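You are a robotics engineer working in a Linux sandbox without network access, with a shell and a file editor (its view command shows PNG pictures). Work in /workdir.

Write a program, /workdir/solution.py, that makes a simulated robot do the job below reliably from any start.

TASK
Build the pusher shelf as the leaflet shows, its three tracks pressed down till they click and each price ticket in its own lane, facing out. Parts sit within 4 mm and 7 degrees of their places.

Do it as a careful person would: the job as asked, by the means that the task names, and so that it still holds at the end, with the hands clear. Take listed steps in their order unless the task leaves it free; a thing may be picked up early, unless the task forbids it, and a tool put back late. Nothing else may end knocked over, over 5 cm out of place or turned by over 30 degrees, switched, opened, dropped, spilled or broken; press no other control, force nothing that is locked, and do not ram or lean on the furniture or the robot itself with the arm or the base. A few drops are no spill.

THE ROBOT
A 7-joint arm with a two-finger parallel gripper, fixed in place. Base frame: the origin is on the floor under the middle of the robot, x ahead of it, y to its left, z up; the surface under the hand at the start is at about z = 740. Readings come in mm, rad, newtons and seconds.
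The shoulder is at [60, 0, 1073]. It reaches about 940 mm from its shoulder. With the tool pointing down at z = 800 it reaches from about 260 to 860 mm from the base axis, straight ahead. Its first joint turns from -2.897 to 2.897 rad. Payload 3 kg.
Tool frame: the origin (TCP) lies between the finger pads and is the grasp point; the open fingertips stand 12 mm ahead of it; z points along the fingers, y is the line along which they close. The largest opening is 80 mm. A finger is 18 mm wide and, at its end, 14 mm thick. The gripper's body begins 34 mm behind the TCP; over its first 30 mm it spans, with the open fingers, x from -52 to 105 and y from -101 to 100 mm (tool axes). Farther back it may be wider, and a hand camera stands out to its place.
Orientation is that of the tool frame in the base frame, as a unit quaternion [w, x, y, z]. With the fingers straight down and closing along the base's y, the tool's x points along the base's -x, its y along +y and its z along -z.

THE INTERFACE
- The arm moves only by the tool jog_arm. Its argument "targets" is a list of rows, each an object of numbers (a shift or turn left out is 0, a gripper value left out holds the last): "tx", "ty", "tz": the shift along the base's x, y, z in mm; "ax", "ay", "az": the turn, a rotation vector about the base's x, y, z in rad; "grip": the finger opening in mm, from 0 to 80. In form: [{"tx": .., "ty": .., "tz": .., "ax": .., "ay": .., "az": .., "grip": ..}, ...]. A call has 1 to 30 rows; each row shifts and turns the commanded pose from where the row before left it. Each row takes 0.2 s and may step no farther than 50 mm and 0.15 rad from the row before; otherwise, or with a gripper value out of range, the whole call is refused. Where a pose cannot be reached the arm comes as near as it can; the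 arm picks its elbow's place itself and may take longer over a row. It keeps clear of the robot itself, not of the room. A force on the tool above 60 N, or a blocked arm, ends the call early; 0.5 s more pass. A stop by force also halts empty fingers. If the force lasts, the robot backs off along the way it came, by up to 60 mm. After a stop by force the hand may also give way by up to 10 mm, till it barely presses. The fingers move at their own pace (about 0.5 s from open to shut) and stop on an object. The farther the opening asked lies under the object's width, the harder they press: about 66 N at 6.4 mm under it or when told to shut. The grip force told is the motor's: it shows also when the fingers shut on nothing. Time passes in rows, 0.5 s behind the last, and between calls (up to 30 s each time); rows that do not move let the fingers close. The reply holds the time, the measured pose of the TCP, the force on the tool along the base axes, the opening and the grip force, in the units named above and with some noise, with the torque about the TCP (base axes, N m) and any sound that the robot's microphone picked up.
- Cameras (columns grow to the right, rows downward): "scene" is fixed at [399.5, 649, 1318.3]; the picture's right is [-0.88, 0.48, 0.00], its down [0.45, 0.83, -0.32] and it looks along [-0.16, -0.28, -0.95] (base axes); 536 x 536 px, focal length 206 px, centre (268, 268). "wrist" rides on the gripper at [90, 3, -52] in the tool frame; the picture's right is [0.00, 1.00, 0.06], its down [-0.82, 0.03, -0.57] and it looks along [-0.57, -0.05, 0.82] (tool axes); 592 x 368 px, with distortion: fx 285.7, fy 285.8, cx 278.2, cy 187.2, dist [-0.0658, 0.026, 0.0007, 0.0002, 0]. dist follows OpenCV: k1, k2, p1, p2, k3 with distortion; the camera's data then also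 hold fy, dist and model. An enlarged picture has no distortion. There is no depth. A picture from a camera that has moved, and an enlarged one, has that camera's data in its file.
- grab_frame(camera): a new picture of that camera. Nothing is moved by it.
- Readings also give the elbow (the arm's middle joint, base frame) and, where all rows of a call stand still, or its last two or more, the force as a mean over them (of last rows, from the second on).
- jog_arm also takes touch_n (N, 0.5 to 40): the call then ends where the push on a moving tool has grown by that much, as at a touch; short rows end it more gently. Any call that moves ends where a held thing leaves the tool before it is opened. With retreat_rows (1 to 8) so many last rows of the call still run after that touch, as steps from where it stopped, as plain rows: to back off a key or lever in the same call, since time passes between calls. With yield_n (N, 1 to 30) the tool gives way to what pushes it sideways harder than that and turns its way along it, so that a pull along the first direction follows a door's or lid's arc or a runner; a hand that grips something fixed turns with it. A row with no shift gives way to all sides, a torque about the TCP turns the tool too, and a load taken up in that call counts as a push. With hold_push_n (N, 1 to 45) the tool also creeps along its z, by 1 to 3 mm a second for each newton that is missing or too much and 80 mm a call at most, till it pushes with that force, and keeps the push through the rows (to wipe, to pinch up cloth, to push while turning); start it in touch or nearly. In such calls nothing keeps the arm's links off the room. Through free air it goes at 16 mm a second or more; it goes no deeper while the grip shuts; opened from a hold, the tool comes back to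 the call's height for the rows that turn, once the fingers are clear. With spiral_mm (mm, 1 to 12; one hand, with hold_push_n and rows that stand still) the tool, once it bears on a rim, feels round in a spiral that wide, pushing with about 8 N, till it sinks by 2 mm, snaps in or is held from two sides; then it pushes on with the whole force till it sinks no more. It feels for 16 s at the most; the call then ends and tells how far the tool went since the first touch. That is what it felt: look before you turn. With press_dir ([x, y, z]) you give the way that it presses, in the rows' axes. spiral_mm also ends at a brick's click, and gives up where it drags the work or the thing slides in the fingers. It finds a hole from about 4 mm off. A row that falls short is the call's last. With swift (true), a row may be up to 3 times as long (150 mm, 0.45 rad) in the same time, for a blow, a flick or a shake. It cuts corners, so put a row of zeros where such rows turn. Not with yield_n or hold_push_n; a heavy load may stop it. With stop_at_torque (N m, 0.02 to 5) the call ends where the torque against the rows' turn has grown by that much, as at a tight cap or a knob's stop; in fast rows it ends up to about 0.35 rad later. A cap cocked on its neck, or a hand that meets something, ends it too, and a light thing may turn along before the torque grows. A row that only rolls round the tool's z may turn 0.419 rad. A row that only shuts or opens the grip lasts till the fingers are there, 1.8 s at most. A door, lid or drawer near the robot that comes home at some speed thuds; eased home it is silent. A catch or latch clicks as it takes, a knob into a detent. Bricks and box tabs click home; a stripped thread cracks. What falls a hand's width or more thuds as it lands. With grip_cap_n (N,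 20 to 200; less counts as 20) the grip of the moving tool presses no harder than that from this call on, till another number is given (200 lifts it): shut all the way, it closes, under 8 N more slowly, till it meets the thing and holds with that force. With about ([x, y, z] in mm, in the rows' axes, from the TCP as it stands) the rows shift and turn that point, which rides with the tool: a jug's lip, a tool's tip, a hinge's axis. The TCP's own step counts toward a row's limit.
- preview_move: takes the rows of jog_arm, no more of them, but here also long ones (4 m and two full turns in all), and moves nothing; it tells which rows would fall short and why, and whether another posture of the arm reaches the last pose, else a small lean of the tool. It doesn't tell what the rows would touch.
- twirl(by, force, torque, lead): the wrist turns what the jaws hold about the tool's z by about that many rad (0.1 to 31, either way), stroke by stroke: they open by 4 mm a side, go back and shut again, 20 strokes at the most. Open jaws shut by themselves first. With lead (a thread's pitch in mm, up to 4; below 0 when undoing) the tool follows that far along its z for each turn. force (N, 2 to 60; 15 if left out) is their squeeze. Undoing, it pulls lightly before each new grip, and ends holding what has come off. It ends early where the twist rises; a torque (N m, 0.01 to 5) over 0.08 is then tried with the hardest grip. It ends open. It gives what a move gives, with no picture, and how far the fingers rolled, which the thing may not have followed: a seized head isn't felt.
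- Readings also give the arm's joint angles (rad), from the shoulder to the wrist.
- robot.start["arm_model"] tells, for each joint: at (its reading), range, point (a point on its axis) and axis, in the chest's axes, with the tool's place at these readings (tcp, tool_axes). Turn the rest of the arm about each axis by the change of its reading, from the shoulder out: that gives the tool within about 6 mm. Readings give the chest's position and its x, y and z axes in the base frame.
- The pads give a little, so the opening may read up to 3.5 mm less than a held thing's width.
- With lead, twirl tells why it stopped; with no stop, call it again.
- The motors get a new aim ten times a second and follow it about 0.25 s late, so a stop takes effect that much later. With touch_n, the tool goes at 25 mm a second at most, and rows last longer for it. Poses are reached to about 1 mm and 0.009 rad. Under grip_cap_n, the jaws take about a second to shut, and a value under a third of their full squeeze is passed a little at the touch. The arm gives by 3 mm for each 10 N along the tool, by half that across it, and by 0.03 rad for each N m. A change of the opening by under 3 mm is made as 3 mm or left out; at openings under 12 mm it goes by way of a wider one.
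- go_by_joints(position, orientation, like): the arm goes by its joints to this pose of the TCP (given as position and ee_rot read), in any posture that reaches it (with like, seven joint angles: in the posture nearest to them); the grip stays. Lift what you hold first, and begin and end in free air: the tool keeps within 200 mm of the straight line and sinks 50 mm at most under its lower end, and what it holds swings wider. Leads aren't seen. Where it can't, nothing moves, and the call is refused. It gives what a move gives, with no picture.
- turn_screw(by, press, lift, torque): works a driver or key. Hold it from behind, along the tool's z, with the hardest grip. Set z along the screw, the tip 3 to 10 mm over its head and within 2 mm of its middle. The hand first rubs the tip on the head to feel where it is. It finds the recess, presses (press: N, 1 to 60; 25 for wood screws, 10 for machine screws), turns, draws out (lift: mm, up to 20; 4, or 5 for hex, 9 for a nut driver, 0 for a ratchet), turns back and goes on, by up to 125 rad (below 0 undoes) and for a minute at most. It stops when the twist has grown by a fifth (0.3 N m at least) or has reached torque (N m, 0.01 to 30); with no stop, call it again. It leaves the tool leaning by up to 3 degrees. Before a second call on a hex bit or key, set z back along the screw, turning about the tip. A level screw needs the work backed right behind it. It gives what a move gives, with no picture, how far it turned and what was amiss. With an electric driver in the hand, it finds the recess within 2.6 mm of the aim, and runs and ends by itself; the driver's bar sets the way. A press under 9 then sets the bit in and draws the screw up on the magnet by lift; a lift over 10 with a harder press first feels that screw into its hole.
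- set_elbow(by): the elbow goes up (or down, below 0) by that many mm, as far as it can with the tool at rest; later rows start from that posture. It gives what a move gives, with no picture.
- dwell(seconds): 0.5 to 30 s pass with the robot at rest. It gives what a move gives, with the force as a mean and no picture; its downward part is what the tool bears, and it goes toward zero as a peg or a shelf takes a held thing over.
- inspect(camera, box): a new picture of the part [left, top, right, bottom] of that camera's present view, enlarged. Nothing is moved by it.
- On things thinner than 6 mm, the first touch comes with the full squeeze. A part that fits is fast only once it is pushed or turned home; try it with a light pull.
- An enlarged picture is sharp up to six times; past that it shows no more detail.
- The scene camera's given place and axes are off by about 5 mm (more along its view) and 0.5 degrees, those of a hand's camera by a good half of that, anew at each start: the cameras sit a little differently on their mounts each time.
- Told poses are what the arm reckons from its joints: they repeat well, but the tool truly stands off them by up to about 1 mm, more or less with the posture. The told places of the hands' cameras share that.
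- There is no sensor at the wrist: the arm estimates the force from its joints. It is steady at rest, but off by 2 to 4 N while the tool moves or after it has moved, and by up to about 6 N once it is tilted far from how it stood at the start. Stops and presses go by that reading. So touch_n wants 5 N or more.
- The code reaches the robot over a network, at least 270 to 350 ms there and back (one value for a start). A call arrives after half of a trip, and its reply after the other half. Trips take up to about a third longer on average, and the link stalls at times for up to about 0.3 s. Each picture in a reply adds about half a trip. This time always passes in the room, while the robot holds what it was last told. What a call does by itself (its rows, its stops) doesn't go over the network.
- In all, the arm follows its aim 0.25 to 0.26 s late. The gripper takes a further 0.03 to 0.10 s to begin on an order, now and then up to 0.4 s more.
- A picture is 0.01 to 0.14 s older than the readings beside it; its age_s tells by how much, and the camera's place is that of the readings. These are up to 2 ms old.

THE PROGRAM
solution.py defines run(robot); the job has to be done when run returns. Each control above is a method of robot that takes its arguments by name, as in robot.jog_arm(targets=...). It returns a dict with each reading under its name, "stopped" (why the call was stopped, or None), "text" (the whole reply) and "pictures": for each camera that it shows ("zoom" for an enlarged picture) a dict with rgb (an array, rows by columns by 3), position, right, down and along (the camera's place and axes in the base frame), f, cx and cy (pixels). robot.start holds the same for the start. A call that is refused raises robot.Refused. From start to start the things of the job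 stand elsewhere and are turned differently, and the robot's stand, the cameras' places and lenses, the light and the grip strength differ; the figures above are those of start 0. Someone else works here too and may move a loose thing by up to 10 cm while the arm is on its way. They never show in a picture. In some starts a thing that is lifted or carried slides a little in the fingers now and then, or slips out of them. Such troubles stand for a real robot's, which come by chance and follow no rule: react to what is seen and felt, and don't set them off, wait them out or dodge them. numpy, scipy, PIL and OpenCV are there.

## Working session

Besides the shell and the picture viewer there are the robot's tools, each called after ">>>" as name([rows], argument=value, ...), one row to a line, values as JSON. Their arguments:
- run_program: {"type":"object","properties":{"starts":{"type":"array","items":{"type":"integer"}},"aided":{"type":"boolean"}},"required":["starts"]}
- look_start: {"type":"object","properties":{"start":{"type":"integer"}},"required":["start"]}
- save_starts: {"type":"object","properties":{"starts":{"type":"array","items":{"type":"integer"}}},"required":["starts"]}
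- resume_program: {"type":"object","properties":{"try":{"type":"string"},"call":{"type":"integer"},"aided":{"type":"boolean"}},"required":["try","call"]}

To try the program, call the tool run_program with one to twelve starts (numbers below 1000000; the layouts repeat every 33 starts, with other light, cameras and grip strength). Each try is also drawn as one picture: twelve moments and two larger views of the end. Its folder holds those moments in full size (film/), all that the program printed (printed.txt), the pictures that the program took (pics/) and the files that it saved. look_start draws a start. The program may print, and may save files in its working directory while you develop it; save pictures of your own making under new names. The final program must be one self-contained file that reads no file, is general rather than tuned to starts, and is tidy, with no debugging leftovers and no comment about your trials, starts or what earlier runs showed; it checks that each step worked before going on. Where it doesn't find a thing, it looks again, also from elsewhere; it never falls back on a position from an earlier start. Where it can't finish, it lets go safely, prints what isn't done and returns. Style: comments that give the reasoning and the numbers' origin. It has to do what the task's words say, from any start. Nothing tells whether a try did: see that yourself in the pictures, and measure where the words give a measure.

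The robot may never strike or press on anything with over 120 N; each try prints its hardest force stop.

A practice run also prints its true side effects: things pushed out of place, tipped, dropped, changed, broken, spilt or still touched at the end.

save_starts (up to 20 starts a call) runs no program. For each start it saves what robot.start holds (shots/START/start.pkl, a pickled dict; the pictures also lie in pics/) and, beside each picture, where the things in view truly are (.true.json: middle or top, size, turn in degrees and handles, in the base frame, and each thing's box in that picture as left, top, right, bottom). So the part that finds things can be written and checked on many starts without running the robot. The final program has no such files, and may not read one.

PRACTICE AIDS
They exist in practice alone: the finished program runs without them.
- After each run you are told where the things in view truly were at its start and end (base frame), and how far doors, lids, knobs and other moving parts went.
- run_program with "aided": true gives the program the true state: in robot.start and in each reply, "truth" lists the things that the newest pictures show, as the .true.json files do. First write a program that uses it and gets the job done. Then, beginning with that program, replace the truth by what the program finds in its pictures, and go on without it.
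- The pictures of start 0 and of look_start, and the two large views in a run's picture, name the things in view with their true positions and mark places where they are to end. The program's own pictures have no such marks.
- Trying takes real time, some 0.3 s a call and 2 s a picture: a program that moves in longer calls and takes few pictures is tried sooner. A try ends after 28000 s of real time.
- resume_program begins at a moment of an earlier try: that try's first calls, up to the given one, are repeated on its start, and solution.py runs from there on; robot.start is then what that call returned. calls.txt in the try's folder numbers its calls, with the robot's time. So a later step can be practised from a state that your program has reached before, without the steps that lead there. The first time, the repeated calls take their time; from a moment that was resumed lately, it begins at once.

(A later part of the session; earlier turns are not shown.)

```bash
cd /workdir; cat src/b_models.py src/d1_pan.py src/h_look.py
```

```text
# ----------------------------------------------------------------------------
# The kit, measured by triangulation in enlarged pictures. Its parts share one
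# scale, which differs by some percent from kit to kit and is read off the pan.
# Each part's frame lies as the pan's does once the part is in place: x to the
# right, y to the rear, z up from the shoulder on which it sits.
# ----------------------------------------------------------------------------

LANES = (-84.0, 0.0, 84.0)
DIVIDER_LINES = (-126.0, -42.0, 42.0, 126.0)
FRONT_RAIL, REAR_RAIL, STOP_RAIL, TICKET_RAIL = -54.0, 96.0, -97.0, -125.0
RAIL_HALF_WIDTHS = {FRONT_RAIL: 18.1, REAR_RAIL: 18.1, STOP_RAIL: 8.3, TICKET_RAIL: 8.0}
PAN_HALF_WIDTH, PAN_HEIGHT, RAIL_HEIGHT = 136.7, 24.4, 11.3
SEAT = 20.4             # of a part's shoulder over the table, in the rack or in a holder
CHAMFER = 2.0           # of every slot: the aim has to be better than this
TAB = 11.5              # how far a tab or peg goes into its slot
SOCKET_Y, BAR_TOP, SOCKET_TOP = 70.0, 12.0, 24.0
SHEET = shift(z=2) @ turn(X, 60)    # the leaflet's face, from the middle of its lower edge

SOLIDS = {
    "track": [box(14, 100, (0, BAR_TOP)), box(14, (60.4, 79.6), (BAR_TOP, SOCKET_TOP)),
              box(7, (63, 87), (-TAB, 0)), box(7, (-87, -63), (-TAB, 0))],
    "paddle": [rounded_plate(26, 0, 60, 11, 5), box(9, 2.5, (-TAB, 0))],
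    "divider": [carry(turn(Z, -90), plate(arc(90, 65, 15, 0, 90) + [(59.5, 80)] + arc(-98, 39.1, 7, 102, 180)
                                          + [(-105, 0), (105, 0)], 2)),
                box(2, (63, 87), (-TAB, 0)), box(2, (-87, -63), (-TAB, 0))],
    "stop": [rounded_plate(30, 0, 50, 7.5, 2.5), box(20, 2.5, (-TAB, 0))],
    "ticket": [box(29, 4, (0, 34)), box(15, 2.5, (-TAB, 0))],
    # These stand on the table, at z = 0. The rack has its first slot at x = 0.
    "rack": [box((-14, 283), 99.5, (0, 8.5)), box((-14, 283), (57, 93), (8.5, SEAT)), box((-14, 283), (-93, -57), (8.5, SEAT))],
    "holder": [box(135.5, 25.5, (0, 16.5))],
    "leaflet": [carry(SHEET, box(210, (0, 300), (-2, 0)))],
}
# Where the parts sit in the rack and in the holders, as they come.
SLOTS = {"divider": ("rack", (0, 35, 70, 105)), "track": ("rack", (155, 210, 265)),
         **dict.fromkeys(("paddle", "stop", "ticket"), ("holder", (-88.2, 0, 88.2)))}
# The way that a part's slots run. Those of the rack and the holders let it lean about that by so many degrees.
SLOT_AXES = {"track": Y, "divider": Y, "paddle": X, "stop": X, "ticket": X}
LEAN = 11.0

BLACK, PALE, RED, GREEN, BLUE, YELLOW = 1, 2, 4, 8, 16, 32
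TICKET_COLOURS = {"red": RED, "green": GREEN, "blue": BLUE}
# Points of a thing, the colours that may show there, from which side if that matters, and the share that lies bare.
Paint = collections.namedtuple("Paint", "points colours side bare", defaults=(0 * Z, 1))
PAINTS = {
    "track": [Paint(box(6, (-85, 40), (5, 7)), PALE | BLACK), Paint(box(8, (66, 74), (20, 22)), BLACK, Z)],
    "paddle": [Paint(box(19, 1, (8, 52)), RED)],
    "divider": [Paint(box(0, 85, (8, 35)), PALE)],
    "stop": [Paint(box(22, 1, (8, 42)), PALE | BLUE)],
    "ticket": [Paint(box(25, 1, (5, 31)), RED | GREEN | BLUE | YELLOW)],
    "rack": [Paint(np.array(list(itertools.product(range(130, 275, 16), (-75, 75), [SEAT]))), BLUE, bare=0.4)],
    "holder": [Paint(box(44, 20, (15, 16)), PALE | BLACK)],
    "leaflet": [Paint(carry(SHEET, box(205, (20, 290), 0)), PALE)],
}

# Where the leaflet has each kind of part on the pan, in the order of its steps.
MIDWAY = (FRONT_RAIL + REAR_RAIL) / 2
PLACES = {
    "track": [(x, MIDWAY, 0) for x in LANES],
    "paddle": [(x, MIDWAY + SOCKET_Y, SOCKET_TOP) for x in LANES],
    "divider": [(x, MIDWAY, 0) for x in DIVIDER_LINES],
    "stop": [(x, STOP_RAIL, 0) for x in LANES],
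    "ticket": [(x, TICKET_RAIL, 0) for x in LANES],
}


def pan_shape(scale):
    """The pan, with the borders of its white rails and black slots as its edges."""
    slots = [(x, y, 7.2, 12.3) for x in LANES for y in (FRONT_RAIL, REAR_RAIL)]
    slots += [(x, y, 2.1, 12.3) for x in DIVIDER_LINES for y in (FRONT_RAIL, REAR_RAIL)]
    slots += [(x, STOP_RAIL, 20.2, 2.7) for x in LANES]
    marks = []
    for x, y, half_x, half_y in slots:
        for out, side in ((half_x * X, half_y * Y), (half_y * Y, half_x * X)):
            for way in (out, -out):
                middle = way + (x, y, -CHAMFER)
                marks.append((middle - side, middle + side, unit(Z - 1.2 * unit(way)), -unit(way)))
    for y, way in itertools.product((FRONT_RAIL, REAR_RAIL, STOP_RAIL), (-1, 1)):
        side, end = y + way * RAIL_HALF_WIDTHS[y], way * PAN_HALF_WIDTH
        marks += [((-130, side, 0), (130, side, 0), -way * Y, way * Y),
                  ((-130, side, -RAIL_HEIGHT), (130, side, -RAIL_HEIGHT), unit(way * Y - 0.35 * Z), way * Y),
                  ((end, y - 7, 0), (end, y + 7, 0), -way * X, way * X)]
    solids = [box(PAN_HALF_WIDTH, 133, (-PAN_HEIGHT, -RAIL_HEIGHT))]
    solids += [box(PAN_HALF_WIDTH, (y - half, y + half), (-RAIL_HEIGHT, 0)) for y, half in RAIL_HALF_WIDTHS.items()]
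    return Shape(solids, scale, marks, piece=26)


def guess_pan(view, height):
    """Where the pan's pattern of white rails on black best matches a picture: (score, pose, scale)."""
    step = 4.0
    patterns = {}
    for scale in (0.92, 0.97, 1.02, 1.08):
        x, y = np.meshgrid(*[np.arange(-31, 32) * step / scale] * 2)
        white = np.any([abs(y - rail) < RAIL_HALF_WIDTHS[rail] for rail in (FRONT_RAIL, REAR_RAIL, STOP_RAIL)], 0)
        slots = np.any([(abs(x - lane) < 7) & (abs(y - rail) < 12) for lane in LANES for rail in (FRONT_RAIL, REAR_RAIL)], 0)
        patterns[scale] = cv2.GaussianBlur((white & ~slots).astype(np.float32), (0, 0), 0.8)
    x, y = np.meshgrid(*[np.arange(-1000, 1001, step)] * 2)
    grid = np.dstack([x, y, np.full_like(x, height)])
    grey = view.rgb.mean(2)
    # A little grain, so that a blank patch cannot correlate by chance.
    grain = np.random.default_rng(0).normal(0, 12, x.shape).astype(np.float32)
    found = []
    for yaw in range(0, 360, 5):
        pixels = view.project(carry(turn(Z, yaw), grid))
        flat = np.where(view.inside(pixels), sample(grey, pixels), 128) + grain
        for scale, pattern in patterns.items():
            _, score, _, (column, row) = cv2.minMaxLoc(cv2.matchTemplate(flat, pattern, cv2.TM_CCOEFF_NORMED))
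            found.append((score, turn(Z, yaw) @ pose(grid[row + 31, column + 31]), scale))
    return max(found, key=lambda f: f[0])


def light_on(pan, scale, views):
    """The brightness of red, green and blue, from the pan's floor: a neutral dark grey, 62 in usual light."""
    floor = carry(pan, scale * np.array(list(itertools.product(range(-100, 101, 20), range(-10, 51, 10), [-RAIL_HEIGHT]))))
    seen = np.vstack([sample(cv2.blur(view.rgb, (5, 5)), view.project(floor[view.sees(floor)])) for view in views])
    return np.median(seen, 0) / 62


def calibrate(views, pan, scale, mount):
    """Solve the pan's pose and scale together with how the hand's camera really sits.

    The hand has turned, tilted and come nearer between the views, so an error of
    the camera's mount shows as a pan that seems to move or to grow. Each view is
    first fitted by itself to pair the edges, then all pairs are adjusted at once.
    """
    def unpack(x):
        mount[:] = from_twist(x[5:11])
        return pose(x[:3]) @ turn(Z, x[3]), x[4]

    def misfits(x):
        T, size = unpack(x)
        # The arm's own error, a few tenths of a mm, is free to differ from view to view.
        slack = x[11:].reshape(-1, 3)
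        edges = [trust * np.sum((view.project(carry(T, size * points) + loose) - pixels) * across, 1)
                 for (view, points, pixels, across, trust), loose in zip(pairs, slack)]
        return np.concatenate([*edges, x[5:11] / mount_error, slack.ravel() / 0.25])

    mount_error = np.array([2.5, 2.5, 7, 0.004, 0.004, 0.004])      # as the robot's data sheet gives it
    x = np.r_[pan[:3, 3], heading(pan[:, 0]), scale, np.zeros(6 + 3 * len(views))]
    for spread in ((7, 7, 14, 0.4, 0.4, 1.5), (5, 5, 8, 0.3, 0.3, 1), (3, 3, 3, 0.2, 0.2, 0.5)):
        pan, scale = unpack(x)
        shape, pairs = pan_shape(scale), []
        for view in views:
            seen = fit(shape, pan, [view], spread)
            scan = EdgeScan(shape, seen.pose, view, 0)
            still = np.zeros(len(scan.middle))
            offsets, agreement = match_edges(still, scan.offsets, scan.strengths, still + 2)
            pairs.append((view, carry(inv(seen.pose), scan.middle) / scale, scan.pixel + offsets[:, None] * scan.across,
                          scan.across, 2 * np.sqrt(agreement * scan.weight) * (seen.quality > 0.5)))
        x = least_squares(misfits, x, x_scale="jac", max_nfev=12).x
    return unpack(x)




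# ----------------------------------------------------------------------------
# Looking
# ----------------------------------------------------------------------------

class Missing(Trouble):
    """A thing isn't near where it was thought to be."""


def ticket_colour(T, scale, views):
    """The colour that prevails along the ticket's top, above its print."""
    points = carry(T, scale * np.linspace((-25, 0, 32), (25, 0, 32), 15))
    seen = np.concatenate([view.colours_at(points) for view in views])
    return max(TICKET_COLOURS, key=lambda name: np.sum(seen == TICKET_COLOURS[name]))


def print_on_front(ticket, views, others):
    """How strongly (-1 to 1) the views say that the print is on the ticket's -y face.

    It covers half of the middle of its face; the other face is plain.
    """
    votes = [0.0]
    for view, side in itertools.product(views, (-1, 1)):
        face = list(itertools.product(range(-18, 19, 2), [4 * side], range(4, 29, 2)))
        squareness = unit(view.eye - ticket.centre) @ ticket.pose[:3, 1] * side
        seen = view.colours_at(carry(ticket.pose, ticket.shape.scale * np.array(face)), others)
        if squareness > 0.15 and len(seen) > len(face) / 2:
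            printed = np.mean(seen != TICKET_COLOURS[ticket.colour]) > 0.2 and np.mean(seen == YELLOW) > 0.03
            votes.append(-side * squareness * (1 if printed else -1))
    return np.clip(sum(votes), -1, 1)


class Scout:
    """Keeps the bench up to date, through the hand's camera."""

    def __init__(self, mover):
        self.mover, self.arm, self.bench = mover, mover.arm, mover.bench
        self.pan_quality = 0.85     # how well the pan fitted when it was last seen

    def outward(self, point):
        return unit((point - self.arm.shoulder) * (1, 1, 0))

    def beside_pan(self, degrees, farther):
        """A point on the table, so far round the shoulder from the pan and so much farther out."""
        middle = np.r_[self.bench.pan[:2, 3], self.bench.table]
        return carry(turn(Z, degrees, self.arm.shoulder), middle + farther * self.outward(middle))

    def look(self, target, distance, angles, radius=None):
        """Pictures of a point from each (yaw, tilt) that the arm can take, enlarged on so many mm round it.

        At a yaw of 0 the camera is on the robot's side; it looks straight down at a tilt of 28.
        """
        arm, views, out = self.arm, [], self.outward(target)
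        ball = target + radius * unit(np.vstack([box(1, 1, 1), np.eye(3), -np.eye(3)])) if radius else None
        for yaw, tilt in angles:
            # Leaning back brings a far point within reach; more distance gets clear of what is tall.
            for more, lean in itertools.product((0, 70, 140), (0, 8, -8, 16, -16, 24, 32, 40)):
                T = turn(np.cross(out, Z), lean, target) @ arm.viewpoint(target, distance + more, heading(out) + yaw, tilt)
                joints = arm.kinematics.solve(T)
                if joints is not None and T[2, 3] > self.bench.table + 160 and self.mover.in_free_air(joints):
                    with contextlib.suppress(Trouble):
                        self.mover.travel(T)
                        if arm.opening < 70:
                            arm.grip(80)
                        views.append(arm.picture(ball))
                    break
        if not views:
            raise Trouble("the camera can't get there")
        return views

    def find_pan(self, scene):
        """Find the pan, and with it the kit's scale, the table's height, the camera's true mount and the light."""
        bench, height = self.bench, self.bench.pan[2, 3]
        hints = [guess_pan(scene, height)[1][:3, 3]] + [carry(turn(Z, bearing), (600, 0, height)) for bearing in (0, 40, -40, 80, -80)]
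        for hint in hints:
            score, pan, scale = guess_pan(self.look(hint, 450, [(0, 20)])[0], height)
            debug("guess", score=score)  # DEBUG
            if score > 0.6:     # the pan correlates at 0.7 to 0.9, other things at under 0.5
                break
        else:
            raise Trouble("the pan wasn't found")
        views = []
        for distance, angles in ((400, [(-90, 0), (0, -15), (90, 0), (150, 15)]), (540, [(60, 15), (-30, 20)]), (270, [(-60, 10), (30, 15)])):
            views += self.look(pan[:3, 3], distance, angles, 190)
        bench.set_kit(*calibrate(views, pan, scale, self.arm.mount))
        self.arm.light = light_on(bench.pan, bench.scale, views)

    def fit_pan(self, guess, views, mm):
        bench, moved = self.bench, guess @ inv(self.bench.pan)
        others = [part.body if part.place is None else (part.shape, moved @ part.pose) for part in bench.parts]
        return fit(bench.pan_shape, guess, views, (mm, mm, 0.2, 0.02, 0.02, mm / 3), others)

    def sweep_for_pan(self, views):
        """The best fit of a pan that has been shoved by up to 14 cm and 30 degrees, with all that is fitted on it."""
        bench = self.bench
        remainders = [Remainder(view, [], bench.fixtures["leaflet"]) for view in views]
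        bodies = [(bench.pan_shape, bench.pan)] + [part.body for part in bench.parts if part.place is not None]
        shifts = np.array([shift(x, y) for x, y in itertools.product(range(-140, 141, 5), repeat=2)])
        moves = [shifts @ turn(Z, yaw, bench.pan[:3, 3]) for yaw in range(-30, 31, 3)]
        evidence = np.hstack([sum(remainder.evidence(shape.edges[::3], some @ T, False)[0]
                                  for remainder in remainders for shape, T in bodies) for some in moves])
        poses, guesses = np.vstack(moves)[np.argsort(-evidence)] @ bench.pan, [bench.pan]
        for _ in range(12):
            guesses.append(poses[0])
            poses = poses[norm(poses[:, :3, 3] - poses[0, :3, 3]) > 16]
        return best_fit(self.fit_pan(guess, views, 8) for guess in guesses)

    def check_pan(self):
        """Measure the pan anew: it lies loose, and shifts under a push."""
        bench = self.bench
        # Shifted along its rails it still fits by half, so any marked fall in quality is looked into.
        for enough in (max(self.pan_quality - 0.15, 0.35), 0.35):
            # From over its middle lane, the rails show between the dividers.
            yaw = heading(bench.pan[:, 1]) - heading(self.outward(bench.pan[:3, 3]))
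            views = self.look(bench.pan[:3, 3], 360, [(yaw, 5), (yaw + 45, 26)], 170)
            best = best_fit(self.fit_pan(bench.pan, views, mm) for mm in (2, 10))
            debug("pan", q=best.quality, d=tw(bench.pan, best.pose)[[0, 1, 2, 5]], views=views, sweep=best.quality <= enough)  # DEBUG
            if best.quality > enough:
                self.pan_quality = best.quality
                bench.move_pan(best.pose)
                return
            bench.move_pan(self.sweep_for_pan(self.look(bench.pan[:3, 3], 500, [(yaw, 10), (yaw - 70, 22)], 280)).pose)
        raise Trouble("the pan can't be made out")

    def find_leaflet(self):
        """It stands behind the pan, and has a scale of its own."""
        views = []
        for degrees, farther, tilt in ((0, 330, -30), (-20, 150, -5), (20, 150, -5), (-35, 300, -25), (35, 300, -25)):
            views += self.look(self.beside_pan(degrees, farther) + 125 * Z, 480, [(0, tilt)])
            if len(views) >= 3:
                search, found = Search(views, self.bench), []
                for scale in np.arange(0.92, 1.09, 0.02):
                    shape = Shape(SOLIDS["leaflet"], scale)
                    found += search.standing("leaflet", shape, np.array([2 * scale, shape.corners[:, 2].max()]), 1)
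                debug("leaflet", c=[(f.evidence, f.clearness, f.shape.scale) for f in ranked(found)[:2]])  # DEBUG
                if found:
                    self.bench.fixtures["leaflet"] = [ranked(found)[0][:2]]
                    return
        raise Trouble("the leaflet wasn't found")

    def read_leaflet(self):
        """The tickets' colours from left to right: three bars at the foot of the panel "from above"."""
        shape, T = self.bench.fixtures["leaflet"][0]
        patch = np.array(list(itertools.product(np.arange(-8, 8.1, 0.5), np.arange(-9, 9.1, 0.5), [0])))
        bars = carry(T @ SHEET, shape.scale * np.array([patch + (x, 24.5, 0) for x in (123, 150, 177.5)]))
        for distance, yaw in ((340, 0), (300, 30), (420, -30)):
            view = self.look(bars.mean((0, 1)), distance, [(yaw, -15)], 70)[0]
            rgb = sample(view.rgb, view.project(bars))
            # The paper tells the light's colour.
            rgb = rgb / np.percentile(view.rgb, 85, axis=(0, 1))
            tints = (rgb - rgb.mean(2, keepdims=True)).mean(1)
            scores = sorted((tints[range(3), order].sum(), order) for order in itertools.permutations(range(3)))
            debug("order", view=view, best=scores[-1], second=scores[-2][0])  # DEBUG
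            if scores[-1][0] - scores[-2][0] > 0.01:
                return [list(TICKET_COLOURS)[channel] for channel in scores[-1][1]]
        raise Trouble("the leaflet couldn't be read")

    def find_fixtures(self, views):
        """Enter the rack and the holders, as far as they are still lacking."""
        bench, shapes = self.bench, self.bench.shapes
        # The dividers hide much of the rack, and tell its ends apart; once they are gone, the ends are alike.
        full = Shape(SOLIDS["rack"] + [SOLIDS["divider"][0] + (x, 0, SEAT) for x in SLOTS["divider"][1]], bench.scale)
        for kind, looks, count in (("rack", (full, shapes["rack"]), 1), ("holder", (shapes["holder"],), 3)):
            while len(bench.fixtures[kind]) < count:
                search, heights = Search(views, bench), np.unique(shapes[kind].corners[:, 2])
                found = ranked([sighting for shape in looks for sighting in search.standing(kind, shape, heights, 4)])
                debug(kind, c=[(f.evidence, f.clearness) for f in found[:2]])  # DEBUG
                if not found:
                    break
                shape, T = found[0][:2]
                ways = [T] if shape is full else [T, T @ turn(Z, 180, shape.centre)]
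                bench.fixtures[kind].append((shapes[kind], min(ways, key=lambda P: apart(P, bench.pan)[0])))

    def lacking(self, kind):
        return len(PLACES[kind]) - len(self.bench.of_kind(kind))

    def find_parts(self, views, middle, radius):
        """Enter the parts that are still lacking: first those in slots, then one by one those that lie about."""
        def enter(kind, sightings):
            for shape, T, _, _ in sightings[:self.lacking(kind)]:
                self.bench.parts.append(Part(kind, shape, T, ticket_colour(T, shape.scale, views) if kind == "ticket" else ""))
            debug("found " + kind, c=[(f.evidence, f.clearness) for f in sightings])  # DEBUG
            return sightings

        kinds = "divider", "paddle", "ticket", "stop", "track"      # the tallest and the clearest first
        for kind in filter(self.lacking, kinds):
            # The holders are alike, so each of their slots goes to the kind that explains it best.
            search, rivals = Search(views, self.bench), [other for other in filter(self.lacking, kinds) if SLOTS[other] == SLOTS[kind]]
            found = ranked([sighting for rival in rivals for sighting in search.seated(rival)])
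            enter(kind, [sighting for sighting in found if sighting.shape is self.bench.shapes[kind]])
        for kind in kinds:
            while self.lacking(kind) and enter(kind, Search(views, self.bench).anywhere(kind, middle, radius)[:1]):
                pass

    def take_stock(self):
        """Find the rack, the holders and all loose parts afresh."""
        bench, views = self.bench, []
        for degrees, farther, yaw in ((-20, 60, 0), (-30, 0, -90), (-42, 20, 0), (5, 120, 0), (22, 60, 0), (28, 60, 90), (45, 140, 0), (42, 60, 90)):
            with contextlib.suppress(Trouble):
                views += self.look(self.beside_pan(degrees, farther), 490, [(yaw, 15)])
        bench.parts = [part for part in bench.parts if part.place is not None]
        bench.fixtures.update(rack=[], holder=[])
        self.find_fixtures(views)
        self.find_parts(views, bench.pan[:3, 3], WORK_RADIUS)
        # What is still lacking is hidden or faint: go over the table patch by patch, from nearer.
        for degrees, farther in itertools.product((20, -20, 0, 40, -40, 60, -60), (-90, 130)):
            if any(map(self.lacking, PLACES)) or not bench.fixtures["rack"]:
                with contextlib.suppress(Trouble):
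                    spot = self.beside_pan(degrees, farther)
                    closer = self.look(spot, 380, [(0, 10), (110, 10), (-110, 10)])
                    self.find_fixtures(closer)
                    self.find_parts(closer, spot, 250)
        debug("stock", views=views, bodies=bench.bodies(), scale=100 * bench.scale, mount=tw(np.eye(4), self.arm.mount))  # DEBUG
        if not bench.fixtures["rack"]:
            raise Trouble("the rack wasn't found")

    def hunt(self, part):
        """Find a part that has fallen or been moved, somewhere near where it was."""
        spot, found = np.r_[part.centre[:2], self.bench.table + 20], []
        for distance, radius, angles in ((320, part.shape.radius + 70, [(0, 5), (110, 8), (-110, 8)]),
                                         (400, part.shape.radius + 170, [(55, 12), (0, 30), (-55, 12), (150, 10)])):
            views = self.look(spot, distance, angles, radius)
            search = Search(views, self.bench, part)
            found = ranked(found + search.seated(part.kind) + search.anywhere(part.kind, spot, radius + 30))
            debug("hunt", views=views, kind=part.kind, found=found, c=[(f.evidence, f.clearness) for f in found[:3]], spot=spot, radius=radius)  # DEBUG
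            if found and found[0].clearness > CLEAR:
                break
        if not found:
            raise Missing("it is out of sight")
        return found[0].pose

    def locate(self, part):
        """Measure a part's pose from close by, from either side of its longest extent."""
        bench, shape, last_seen = self.bench, part.shape, part.pose
        for _ in range(3):
            centre, seated = part.centre, bench.in_slot(part)
            yaw = (heading(part.pose[:3, :3] @ SLOT_AXES[part.kind]) - heading(self.outward(centre)) + 90) % 180 - 90
            angles = [(yaw - off * np.copysign(1, yaw), 3) for off in (-45, 45, 150)]
            views = self.look(centre, 300, angles[:2] if seated else angles, shape.radius + (15 if seated else 30))
            search = Search(views, bench, part)
            found = search.near(part.kind, shape, leanings(part.kind, part.pose) + [part.pose @ turn(Z, 180)], shape.spread(2.5))
            if not (seated and found and found[0].clearness > CLEAR):
                found = ranked(found + search.anywhere(part.kind, centre, shape.radius + 30))
                # Of two that show about as well, it is the one that lies where it should.
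                found.sort(key=lambda seen: -seen.evidence * (1.5 if norm(carry(seen.pose, shape.centre) - centre) < 30 else 1))
            debug("locate", views=views, kind=part.kind, found=found, prior=part.pose, c=[(f.evidence, f.clearness) for f in found[:2]], d=found and carry(found[0].pose, shape.centre) - centre)  # DEBUG
            part.pose = found[0].pose if found else self.hunt(part)
            if found and norm(part.centre - centre) < 30:
                if part.kind == "ticket":
                    self.read_ticket(part, views)
                self.check_neighbours(part, views)
                return
        part.pose = last_seen
        raise Missing("it can't be made out")

    def check_neighbours(self, part, views):
        """A loose part beside it may have come to lean into the fingers' way."""
        for other in self.bench.parts:
            if other is not part and other.place is None and gap(other.body, part.body, 40) < 40:
                found = Search(views, self.bench, other).near(other.kind, other.shape, leanings(other.kind, other.pose), other.shape.spread(1.5))
                debug("neighbour", c=[(f.evidence, f.clearness) for f in found], d=found and tw(other.pose, found[0].pose))  # DEBUG
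                if found:
                    other.pose = found[0].pose

    def read_ticket(self, ticket, views):
        """Read its colour, and turn its frame so that the print is on the -y face."""
        ticket.colour = ticket_colour(ticket.pose, ticket.shape.scale, views)
        vote = print_on_front(ticket, views, self.bench.bodies(ticket))
        if abs(vote) < 0.2:
            views = self.look(ticket.centre, 340, [(0, -15), (60, -15), (-60, -15)], 60)
            vote += print_on_front(ticket, views, self.bench.bodies(ticket))
        debug("ticket", colour=ticket.colour, vote=vote)  # DEBUG
        if vote < 0:
            ticket.pose = ticket.pose @ turn(Z, 180)
```

```bash
cd /workdir; cat src/c_fit.py src/i_build.py
```

```text
# ----------------------------------------------------------------------------
# Pictures, and fitting a shape's edges to them
# ----------------------------------------------------------------------------

DIRECTIONS = 12     # of edges in a picture, over half a turn


class View:
    """A picture without distortion, and the camera that took it.

    `mount` is the correction of the camera's told pose. It is shared by all its
    views, so that a calibration also improves the pictures taken before it.
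    `screens` are the (shape, pose) pairs of the robot that were in the way.
    `light` is how bright its red, green and blue come out, against the usual.
    """

    def __init__(self, picture, mount, screens=(), light=1.0):
        self.rgb = np.asarray(picture["rgb"], np.float32)
        # On a log scale an edge counts the same in light and in shade; the 25
        # grey levels keep the grain of black things from counting as edges.
        self.log = np.log(cv2.GaussianBlur(self.rgb, (0, 0), 0.6) + 25)
        self.f = picture["f"]
        self.centre = np.array([picture["cx"], picture["cy"]]) - 0.5
        self.size = np.array(self.rgb.shape[1::-1])
        axes = np.column_stack([picture["right"], picture["down"], picture["along"]])
        self.told = pose(picture["position"], Rotation.from_matrix(axes).as_matrix())
        self.mount, self.screens, self.light = mount, list(screens), light

    @property
    def pose(self):
        return self.told @ self.mount

    @property
    def eye(self):
        return self.pose[:3, 3]

    def project(self, points):
        local = carry(inv(self.pose), points)
        pixels = self.centre + self.f * local[..., :2] / np.maximum(local[..., 2:], 1.0)
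        return np.where(local[..., 2:] > 1.0, pixels, -1e4)

    def inside(self, pixels, border=2):
        return np.all((pixels >= border) & (pixels <= self.size - 1 - border), axis=-1)

    def sees(self, points, others=()):
        """Which points lie in the picture with nothing known in front of them."""
        seen = self.inside(self.project(points))
        eye = self.eye
        rays = unit(points - eye)
        for shape, T in [*self.screens, *others]:
            near = seen & (norm(np.cross(rays, carry(T, shape.centre) - eye)) < shape.radius + 2)
            if near.any():
                back = inv(T)
                seen[near] = ~shape.hides(carry(back, points[near]), carry(back, eye), 0.6)
        return seen

    def rays(self, pixels):
        """Directions through the pixels, one mm deep."""
        return np.concatenate([(pixels - self.centre) / self.f, np.ones_like(pixels[..., :1])], -1) @ self.pose[:3, :3].T

    def colours(self):
        """Each pixel's colour. The ratios lie midway between the kit's paints and its greys."""
        smooth = cv2.GaussianBlur(self.rgb, (0, 0), 0.8) / self.light + 8
        r, g, b = smooth.transpose(2, 0, 1)
        tests = [(r > 1.5 * g) & (r > 1.35 * b), (g > 1.3 * r) & (g > 1.12 * b), (b > 1.25 * r) & (b > 0.9 * g),
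                 np.minimum(r, g) > 1.6 * b, smooth.max(2) < 104]
        return np.select(tests, [RED, GREEN, BLUE, YELLOW, BLACK], PALE).astype(np.uint8)

    def colours_at(self, points, others=()):
        """The colours at those of the points that can be seen."""
        columns, rows = np.rint(self.project(points[self.sees(points, others)])).astype(int).T
        return self.colours[rows, columns]

    def edge_maps(self):
        """For each direction, how clearly (0 to 1) an edge runs that way through each pixel."""
        gx, gy = (cv2.Sobel(self.log, cv2.CV_32F, *order, scale=0.25) for order in ((1, 0), (0, 1)))
        xx, yy, xy = (cv2.GaussianBlur((a * b).mean(2), (0, 0), 0.7) for a, b in ((gx, gx), (gy, gy), (gx, gy)))
        power = np.hypot(xx - yy, 2 * xy)
        # A third of any picture is blank, and shows how grainy the camera is.
        strength = power / (power + max(0.015 ** 2, 8 * np.percentile(power, 30)))
        doubled = np.arctan2(-2 * xy, yy - xx)
        return np.array([strength * np.maximum(np.cos(doubled - 2 * np.pi * k / DIRECTIONS), 0) ** 4
                         for k in range(DIRECTIONS)], np.float32)

    def segments(self):
        """The ends of the straight edges in the picture, in brightness and in hue."""
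        detector = cv2.createLineSegmentDetector(cv2.LSD_REFINE_STD, 1.0, 0.6, 0.9)
        layers = self.log.mean(2) - 3.2, self.log[..., 0] - self.log[..., 2] + 1.2
        found = [detector.detect(np.clip(105 * layer, 0, 255).astype(np.uint8))[0] for layer in layers]
        ends = np.vstack([np.zeros((0, 2, 2))] + [f.reshape(-1, 2, 2) for f in found if f is not None])
        return ends[norm(ends[:, 1] - ends[:, 0]) > 11]


def direction_of(step):
    """The number of the edge map that belongs to a step in the picture."""
    return np.rint(np.arctan2(step[..., 1], step[..., 0]) * (DIRECTIONS / np.pi)).astype(np.int32) % DIRECTIONS


def sample(image, pixels):
    """The image at any array of (column, row) places."""
    flat = pixels.reshape(-1, 2).astype(np.float32)
    # OpenCV takes maps of under 32768 rows and columns only.
    grid = np.pad(flat, ((0, 1024 - len(flat) % 1024), (0, 0))).reshape(-1, 1024, 2)
    values = cv2.remap(image, grid, None, cv2.INTER_LINEAR, borderMode=cv2.BORDER_REPLICATE)
    return values.reshape(-1, *image.shape[2:])[:len(flat)].reshape(pixels.shape[:-1] + image.shape[2:])


def visible_edges(shape, T, eye):
    """The edge pieces that show from the eye (base frame), and how much each counts."""
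    a, b, n1, n2 = shape.edges.transpose(1, 0, 2)
    eye = carry(inv(T), eye)
    sight = unit(eye - (a + b) / 2)
    face1, face2 = np.sum(sight * n1, 1), np.sum(sight * n2, 1)
    if shape.marked:
        weight = 1.0 * (face1 > 0.03)
    else:
        # An outline nearly always shows, a sharp crease mostly, a blunt one hardly.
        crease = (face1 > 0) & (face2 > 0) & (np.sum(n1 * n2, 1) < 0.5)
        weight = 1.0 * ((face1 > 0) != (face2 > 0)) + 0.5 * crease
        for share in (0.2, 0.8):
            weight[shape.hides(a + share * (b - a), eye, -0.15)] = 0
    edges = shape.edges[weight > 0] @ T[:3, :3].T
    edges[:, :2] += T[:3, 3]
    return edges, weight[weight > 0]


class EdgeScan:
    """For each visible edge piece of a shape, the picture's edges that run beside it.

    middle: the piece's middle; across: the direction across it in the picture;
    gain: pixels that it moves that way for each mm along the base's axes;
    offsets, strengths: where the strongest edges lie (pixels), and how clear (0 to 1).
    """
    KEPT = 6

    def __init__(self, shape, T, view, reach, others=()):
        edges, weight = visible_edges(shape, T, view.eye)
        a, b = edges[:, 0], edges[:, 1]
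        length = norm(view.project(b) - view.project(a))
        keep = (length > 2) & view.sees(0.85 * a + 0.15 * b, others) & view.sees(0.15 * a + 0.85 * b, others)
        edges, a, b = edges[keep], a[keep], b[keep]
        self.view = view
        self.weight = weight[keep] * np.minimum(length[keep] / 8, 1) * np.minimum(norm(b - a) / 8, 1)
        self.middle = (a + b) / 2
        self.pixel = view.project(self.middle)
        along = view.project(b) - view.project(a)
        self.across = unit(along) @ [[0, 1], [-1, 0]]
        moves = view.project(self.middle[:, None] + 0.1 * np.eye(3)) - self.pixel[:, None]
        self.gain = 10 * np.sum(moves * self.across[:, None], 2)
        self.offsets = self.strengths = np.zeros((0, self.KEPT))
        if len(edges):
            to_black = np.sign(np.sum(self.gain * edges[:, 3], 1)) if shape.marked else None
            self._scan(along, min(int(reach * np.median(norm(self.gain))) + 5, 70), to_black)

    def _scan(self, along, half, to_black):
        steps = np.arange(-half, half + 0.1, 0.5)
        places = (self.pixel[:, None, None] + steps[:, None, None] * self.across[:, None, None]
                  + np.linspace(-0.38, 0.38, 7)[:, None] * along[:, None, None])
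        # The mean along the piece takes out grain, and edges that only cross it.
        profile = sample(self.view.log, places).mean(2)
        slope = profile[:, 2:] - profile[:, :-2]
        if to_black is None:
            slope, faint = norm(slope) / np.sqrt(3), 0.015
        else:
            slope, faint = np.maximum(-slope.mean(2) * to_black[:, None], 0), 0.08
        before, here, after = slope[:, :-2], slope[:, 1:-1], slope[:, 2:]
        # Sharpening leaves weak echoes within three pixels of a strong edge.
        peak = (here > before) & (here >= after) & (here > 0.3 * maximum_filter1d(here, 13, axis=1))
        strength = np.where(peak, here ** 2 / (here ** 2 + faint ** 2), 0)
        offset = steps[2:-2] + 0.25 * np.clip((after - before) / np.maximum(2 * here - before - after, 1e-6), -1, 1)
        best = np.argsort(-strength, axis=1)[:, :self.KEPT]
        self.offsets = np.take_along_axis(offset, best, 1)
        self.strengths = np.take_along_axis(strength, best, 1)


def match_edges(moved, offsets, strengths, tolerance):
    """For pieces moved by so many pixels: the best edge's offset, and how well it agrees."""
    agreement = strengths / (1 + ((offsets - moved[..., None]) / tolerance[:, None]) ** 2) ** 2
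    best = agreement.argmax(-1)
    return offsets[np.arange(len(offsets)), best], agreement.max(-1)


# A pose, the share of its visible edge pieces that the pictures bear out, and how many are visible.
Fit = collections.namedtuple("Fit", "pose quality shown", defaults=(0.0, 0.0))


def best_fit(fits):
    """Chance alone bears out about a third of the edges."""
    return max(fits, key=lambda result: (result.quality - 0.35) * result.shown)


def fit(shape, guess, views, spread, others=(), frame=None):
    """The pose near the guess at which the shape's edges lie on the pictures' edges.

    spread: how far off the guess may be, as (mm, mm, mm, deg, deg, deg) along and
    about the axes of `frame` (by default the shape's own axes, at its centre).
    Parallel edges make many local optima, so the first round starts from a cloud
    of poses; two more rounds polish its winner.
    """
    if frame is None:
        frame = guess @ pose(shape.centre)
    spread = np.r_[spread[:3], np.radians(spread[3:])]
    sway = (levers(carry(inv(frame) @ guess, shape.corners)) * spread[3:]).max()
    cloud = np.random.default_rng(0).normal(0, 0.7, (500, 6))
    cloud[0] = 0
    state, result = np.zeros(6), Fit(guess)
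    for reach, starts in ((1.5 * (spread[:3].max() + sway), cloud), (1, cloud[:1]), (0, cloud[:1])):
        scans = [EdgeScan(shape, result.pose, view, reach, others) for view in views]
        middle, gain, weight, offsets, strengths = (
            np.concatenate([getattr(s, name) for s in scans]).astype(np.float32)
            for name in ("middle", "gain", "weight", "offsets", "strengths"))
        if weight.sum() < 2:
            return Fit(guess)
        gain = gain @ frame[:3, :3]
        slope = (np.c_[gain, np.cross(carry(inv(frame), middle), gain)] * spread).astype(np.float32)
        # Edges are good to about a pixel, shapes and camera poses to half a mm.
        fine = np.hypot(1.3, 0.8 * norm(gain)).astype(np.float32)
        steps = starts.astype(np.float32)
        rough = np.hypot(fine, 0.5 * norm(slope)) if len(steps) > 1 else 1.5 * fine
        scores = match_edges(steps @ slope.T, offsets, strengths, rough)[1] @ weight
        steps = steps[np.argsort(-scores)[:40]]
        for tolerance in np.geomspace(rough, fine, 6):
            aims, agreement = match_edges(steps @ slope.T, offsets, strengths, tolerance)
            trust = 3 * weight * agreement / tolerance ** 2
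            normal = (slope.T * trust[:, None]) @ slope + np.eye(6)
            steps = np.linalg.solve(normal, ((trust * aims) @ slope - state)[..., None])[..., 0]
        scores = match_edges(steps @ slope.T, offsets, strengths, fine)[1] @ weight
        best = np.argmax(scores - 0.5 * norm(state + steps) ** 2)
        state = state + steps[best]
        result = Fit(frame @ from_twist(state * spread) @ inv(frame) @ guess, scores[best] / weight.sum(), weight.sum())
    return result




# ----------------------------------------------------------------------------
# The job
# ----------------------------------------------------------------------------

class Builder:
    TURNS = 9       # for each part of a step: a fallen divider may take four legs, and may fall again

    def __init__(self, robot):
        self.arm = Arm(robot)
        # Until the pan is measured, all that is known is about how high the table is.
        self.bench = Bench(shift(600, 0, 740 + PAN_HEIGHT), 1.0)
        self.mover = Mover(self.arm, self.bench)
        self.planner = self.mover.planner
        self.scout = Scout(self.mover)
        self.scene = View(robot.start["pictures"]["scene"], np.eye(4))
        self.lanes = []     # the tickets' colours, from left to right
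        self.setbacks = collections.Counter()
        self.pan_in_doubt = False

    def distance_out(self, part):
        return norm(part.centre - self.bench.pan[:3, 3])

    def open_places(self, part):
        """The places that the part may take. They are filled from the far side, so that none is reached over."""
        taken = [other.place for other in self.bench.of_kind(part.kind)]
        numbers = [self.lanes.index(part.colour)] if part.kind == "ticket" else range(len(PLACES[part.kind]))
        store = np.mean([T[:3, 3] for T in self.bench.slots(part.kind) or [part.pose]], 0)
        return sorted((number for number in numbers if number not in taken),
                      key=lambda number: -norm(self.bench.place(part.kind, number)[:3, 3] - store))

    def goals(self, part):
        """(number, pose) for each way in which the part would sit right."""
        yaws = (0, 180) if part.kind in ("paddle", "stop") else (0,)
        return [(number, self.bench.place(part.kind, number) @ turn(Z, yaw)) for number in self.open_places(part) for yaw in yaws]

    def urgency(self, part):
        """The order within a step; the least goes first."""
        if part.kind == "track":
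            # Those that lie about go first, from the top down, while the rails are free to turn them on.
            return self.distance_out(part) if self.bench.in_slot(part) else -part.centre[2]
        if part.kind == "ticket":
            return self.lanes.index(part.colour) * np.sign(carry(inv(self.bench.pan), part.centre)[0])
        return self.distance_out(part)

    def check_pan(self):
        if self.pan_in_doubt:
            self.scout.check_pan()
            self.pan_in_doubt = False

    def check_place(self, part):
        """Look at a part, and note its place if it sits in one."""
        self.check_pan()
        self.scout.locate(part)
        for number, T in self.goals(part):
            distance, degrees = apart(T @ pose(part.shape.centre), part.pose @ pose(part.shape.centre))
            # The task allows 4 mm and 7 degrees; the rest is for the error of measuring. A click settles it.
            if (distance < 3.2 and degrees < 5.5) or (part.clicked and distance < 8):
                debug("placed", d=tw(T, part.pose))  # DEBUG
                part.place, part.pose = number, T
        return part.place is not None

    def click(self, track):
        """Press a track down with the shut fingers, harder and harder, until it is heard to click."""
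        arm, before = self.arm, self.arm.snaps
        for y in (0, -50, 40, 0):
            if not track.clicked:
                tools = [self.bench.on(track.pose, 0, y, BAR_TOP) @ shift(z=12) @ turn(Z, yaw) @ DOWN for yaw in (90, 0, 180, -90)]
                tool = min(tools, key=lambda T: self.planner.strain(track, track.pose, T, 0))
                arm.grip(0)
                self.mover.travel(shift(z=20) @ tool)
                for force in (15, 28, 40):
                    if arm.snaps == before:
                        # The arm gives by 3 mm for each 10 N.
                        arm.glide(shift(z=-20) @ tool, 1.5, touch_n=force)
                if arm.snaps == before:
                    arm.push_down(45)
                track.clicked = arm.snaps > before
                debug("click", ok=track.clicked, z=arm.tool[2, 3] - tool[2, 3])  # DEBUG
                arm.glide(shift(z=45) @ tool, 10)

    def advance(self, part):
        """Bring a part one leg nearer to its place."""
        bench, planner, seated = self.bench, self.planner, self.bench.in_slot(part)
        if seated and not part.tried and self.distance_out(part) > bench.scale * 160:
            bench.homes[part.kind].append(righted(part.pose, part.pose[:3, 2]))
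        places = self.open_places(part)
        leg = planner.next_leg(part, [Station(T, 4 * places.index(number), True) for number, T in self.goals(part)])
        waits = seated or any(norm(carry(rest.pose, part.shape.centre) - part.centre) < 10 for rest in planner.rests(part))
        if not leg and not waits:
            # With no way to its place for now, it is at least put out of the others' way.
            leg = planner.next_leg(part, planner.rests(part))
        debug("plan", part=str(part), way=leg and self.planner.way, T=part.pose)  # DEBUG
        before = self.arm.snaps
        if leg:
            part.tried.append(leg)
            self.pan_in_doubt = True
            try:
                self.mover.move(part, leg)
            except Dropped as trouble:
                print(f"{part}: {trouble}")
                self.check_pan()
                part.pose = self.scout.hunt(part)
        elif not seated and self.setbacks[part] and (drag := planner.next_drag(part)):
            part.dragged += [part.centre, part.centre + drag[1]]
            self.pan_in_doubt = True
            self.mover.drag(part, *drag)
        else:
            raise Trouble("the hand has no way to bring it to its place")
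        part.clicked = part.kind == "track" and self.arm.snaps > before

    def fit_all(self, kind):
        """One step of the leaflet. A part that gives trouble waits till the others have made room."""
        setbacks, turns = self.setbacks, self.TURNS * len(PLACES[kind])
        while turns > 0 and (loose := [part for part in self.bench.of_kind(kind) if part.place is None]):
            part = min(loose, key=lambda part: (setbacks[part], self.urgency(part)))
            try:
                while not self.check_place(part) and turns > 0:
                    turns -= 1
                    self.advance(part)
                if kind == "track" and part.place is not None:
                    self.click(part)
            except Trouble as trouble:
                print(f"{part}: {trouble}")
                debug("TROUBLE", what=str(trouble))  # DEBUG
                setbacks[part] += 1
                turns -= 1
                if isinstance(trouble, Missing):
                    turns -= 3
                    self.scout.take_stock()

    def undone(self, kind):
        """What is left of a step, in words."""
        fitted = [part for part in self.bench.of_kind(kind) if part.place is not None]
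        left = [f"{len(PLACES[kind]) - len(fitted)} {kind}(s) not fitted"] * (len(fitted) < len(PLACES[kind]))
        return left + [f"track {part.place + 1} not heard to click" for part in fitted if kind == "track" and not part.clicked]

    def build(self):
        scout = self.scout
        scout.find_pan(self.scene)
        scout.find_leaflet()
        self.lanes = scout.read_leaflet()
        print("The leaflet has the tickets, from the left:", ", ".join(self.lanes))
        scout.take_stock()
        for kind in PLACES:
            self.fit_all(kind)
            if sum(part.place is not None for part in self.bench.of_kind(kind)) < len(PLACES[kind]):
                raise Trouble(f"the {kind}s couldn't all be fitted")


def run(robot):
    builder = Builder(robot)
    debug("builder", builder=builder)  # DEBUG
    try:
        builder.build()
    except (Trouble, robot.Refused) as trouble:
        print("Stopped:", trouble)
    arm = builder.arm
    arm.glide(shift(z=max(builder.bench.table + 220 - arm.tool[2, 3], 0)) @ arm.tool)
    left = [line for kind in PLACES for line in builder.undone(kind)]
    print("Not done: " + "; ".join(left) if left else "The shelf is built.")
```

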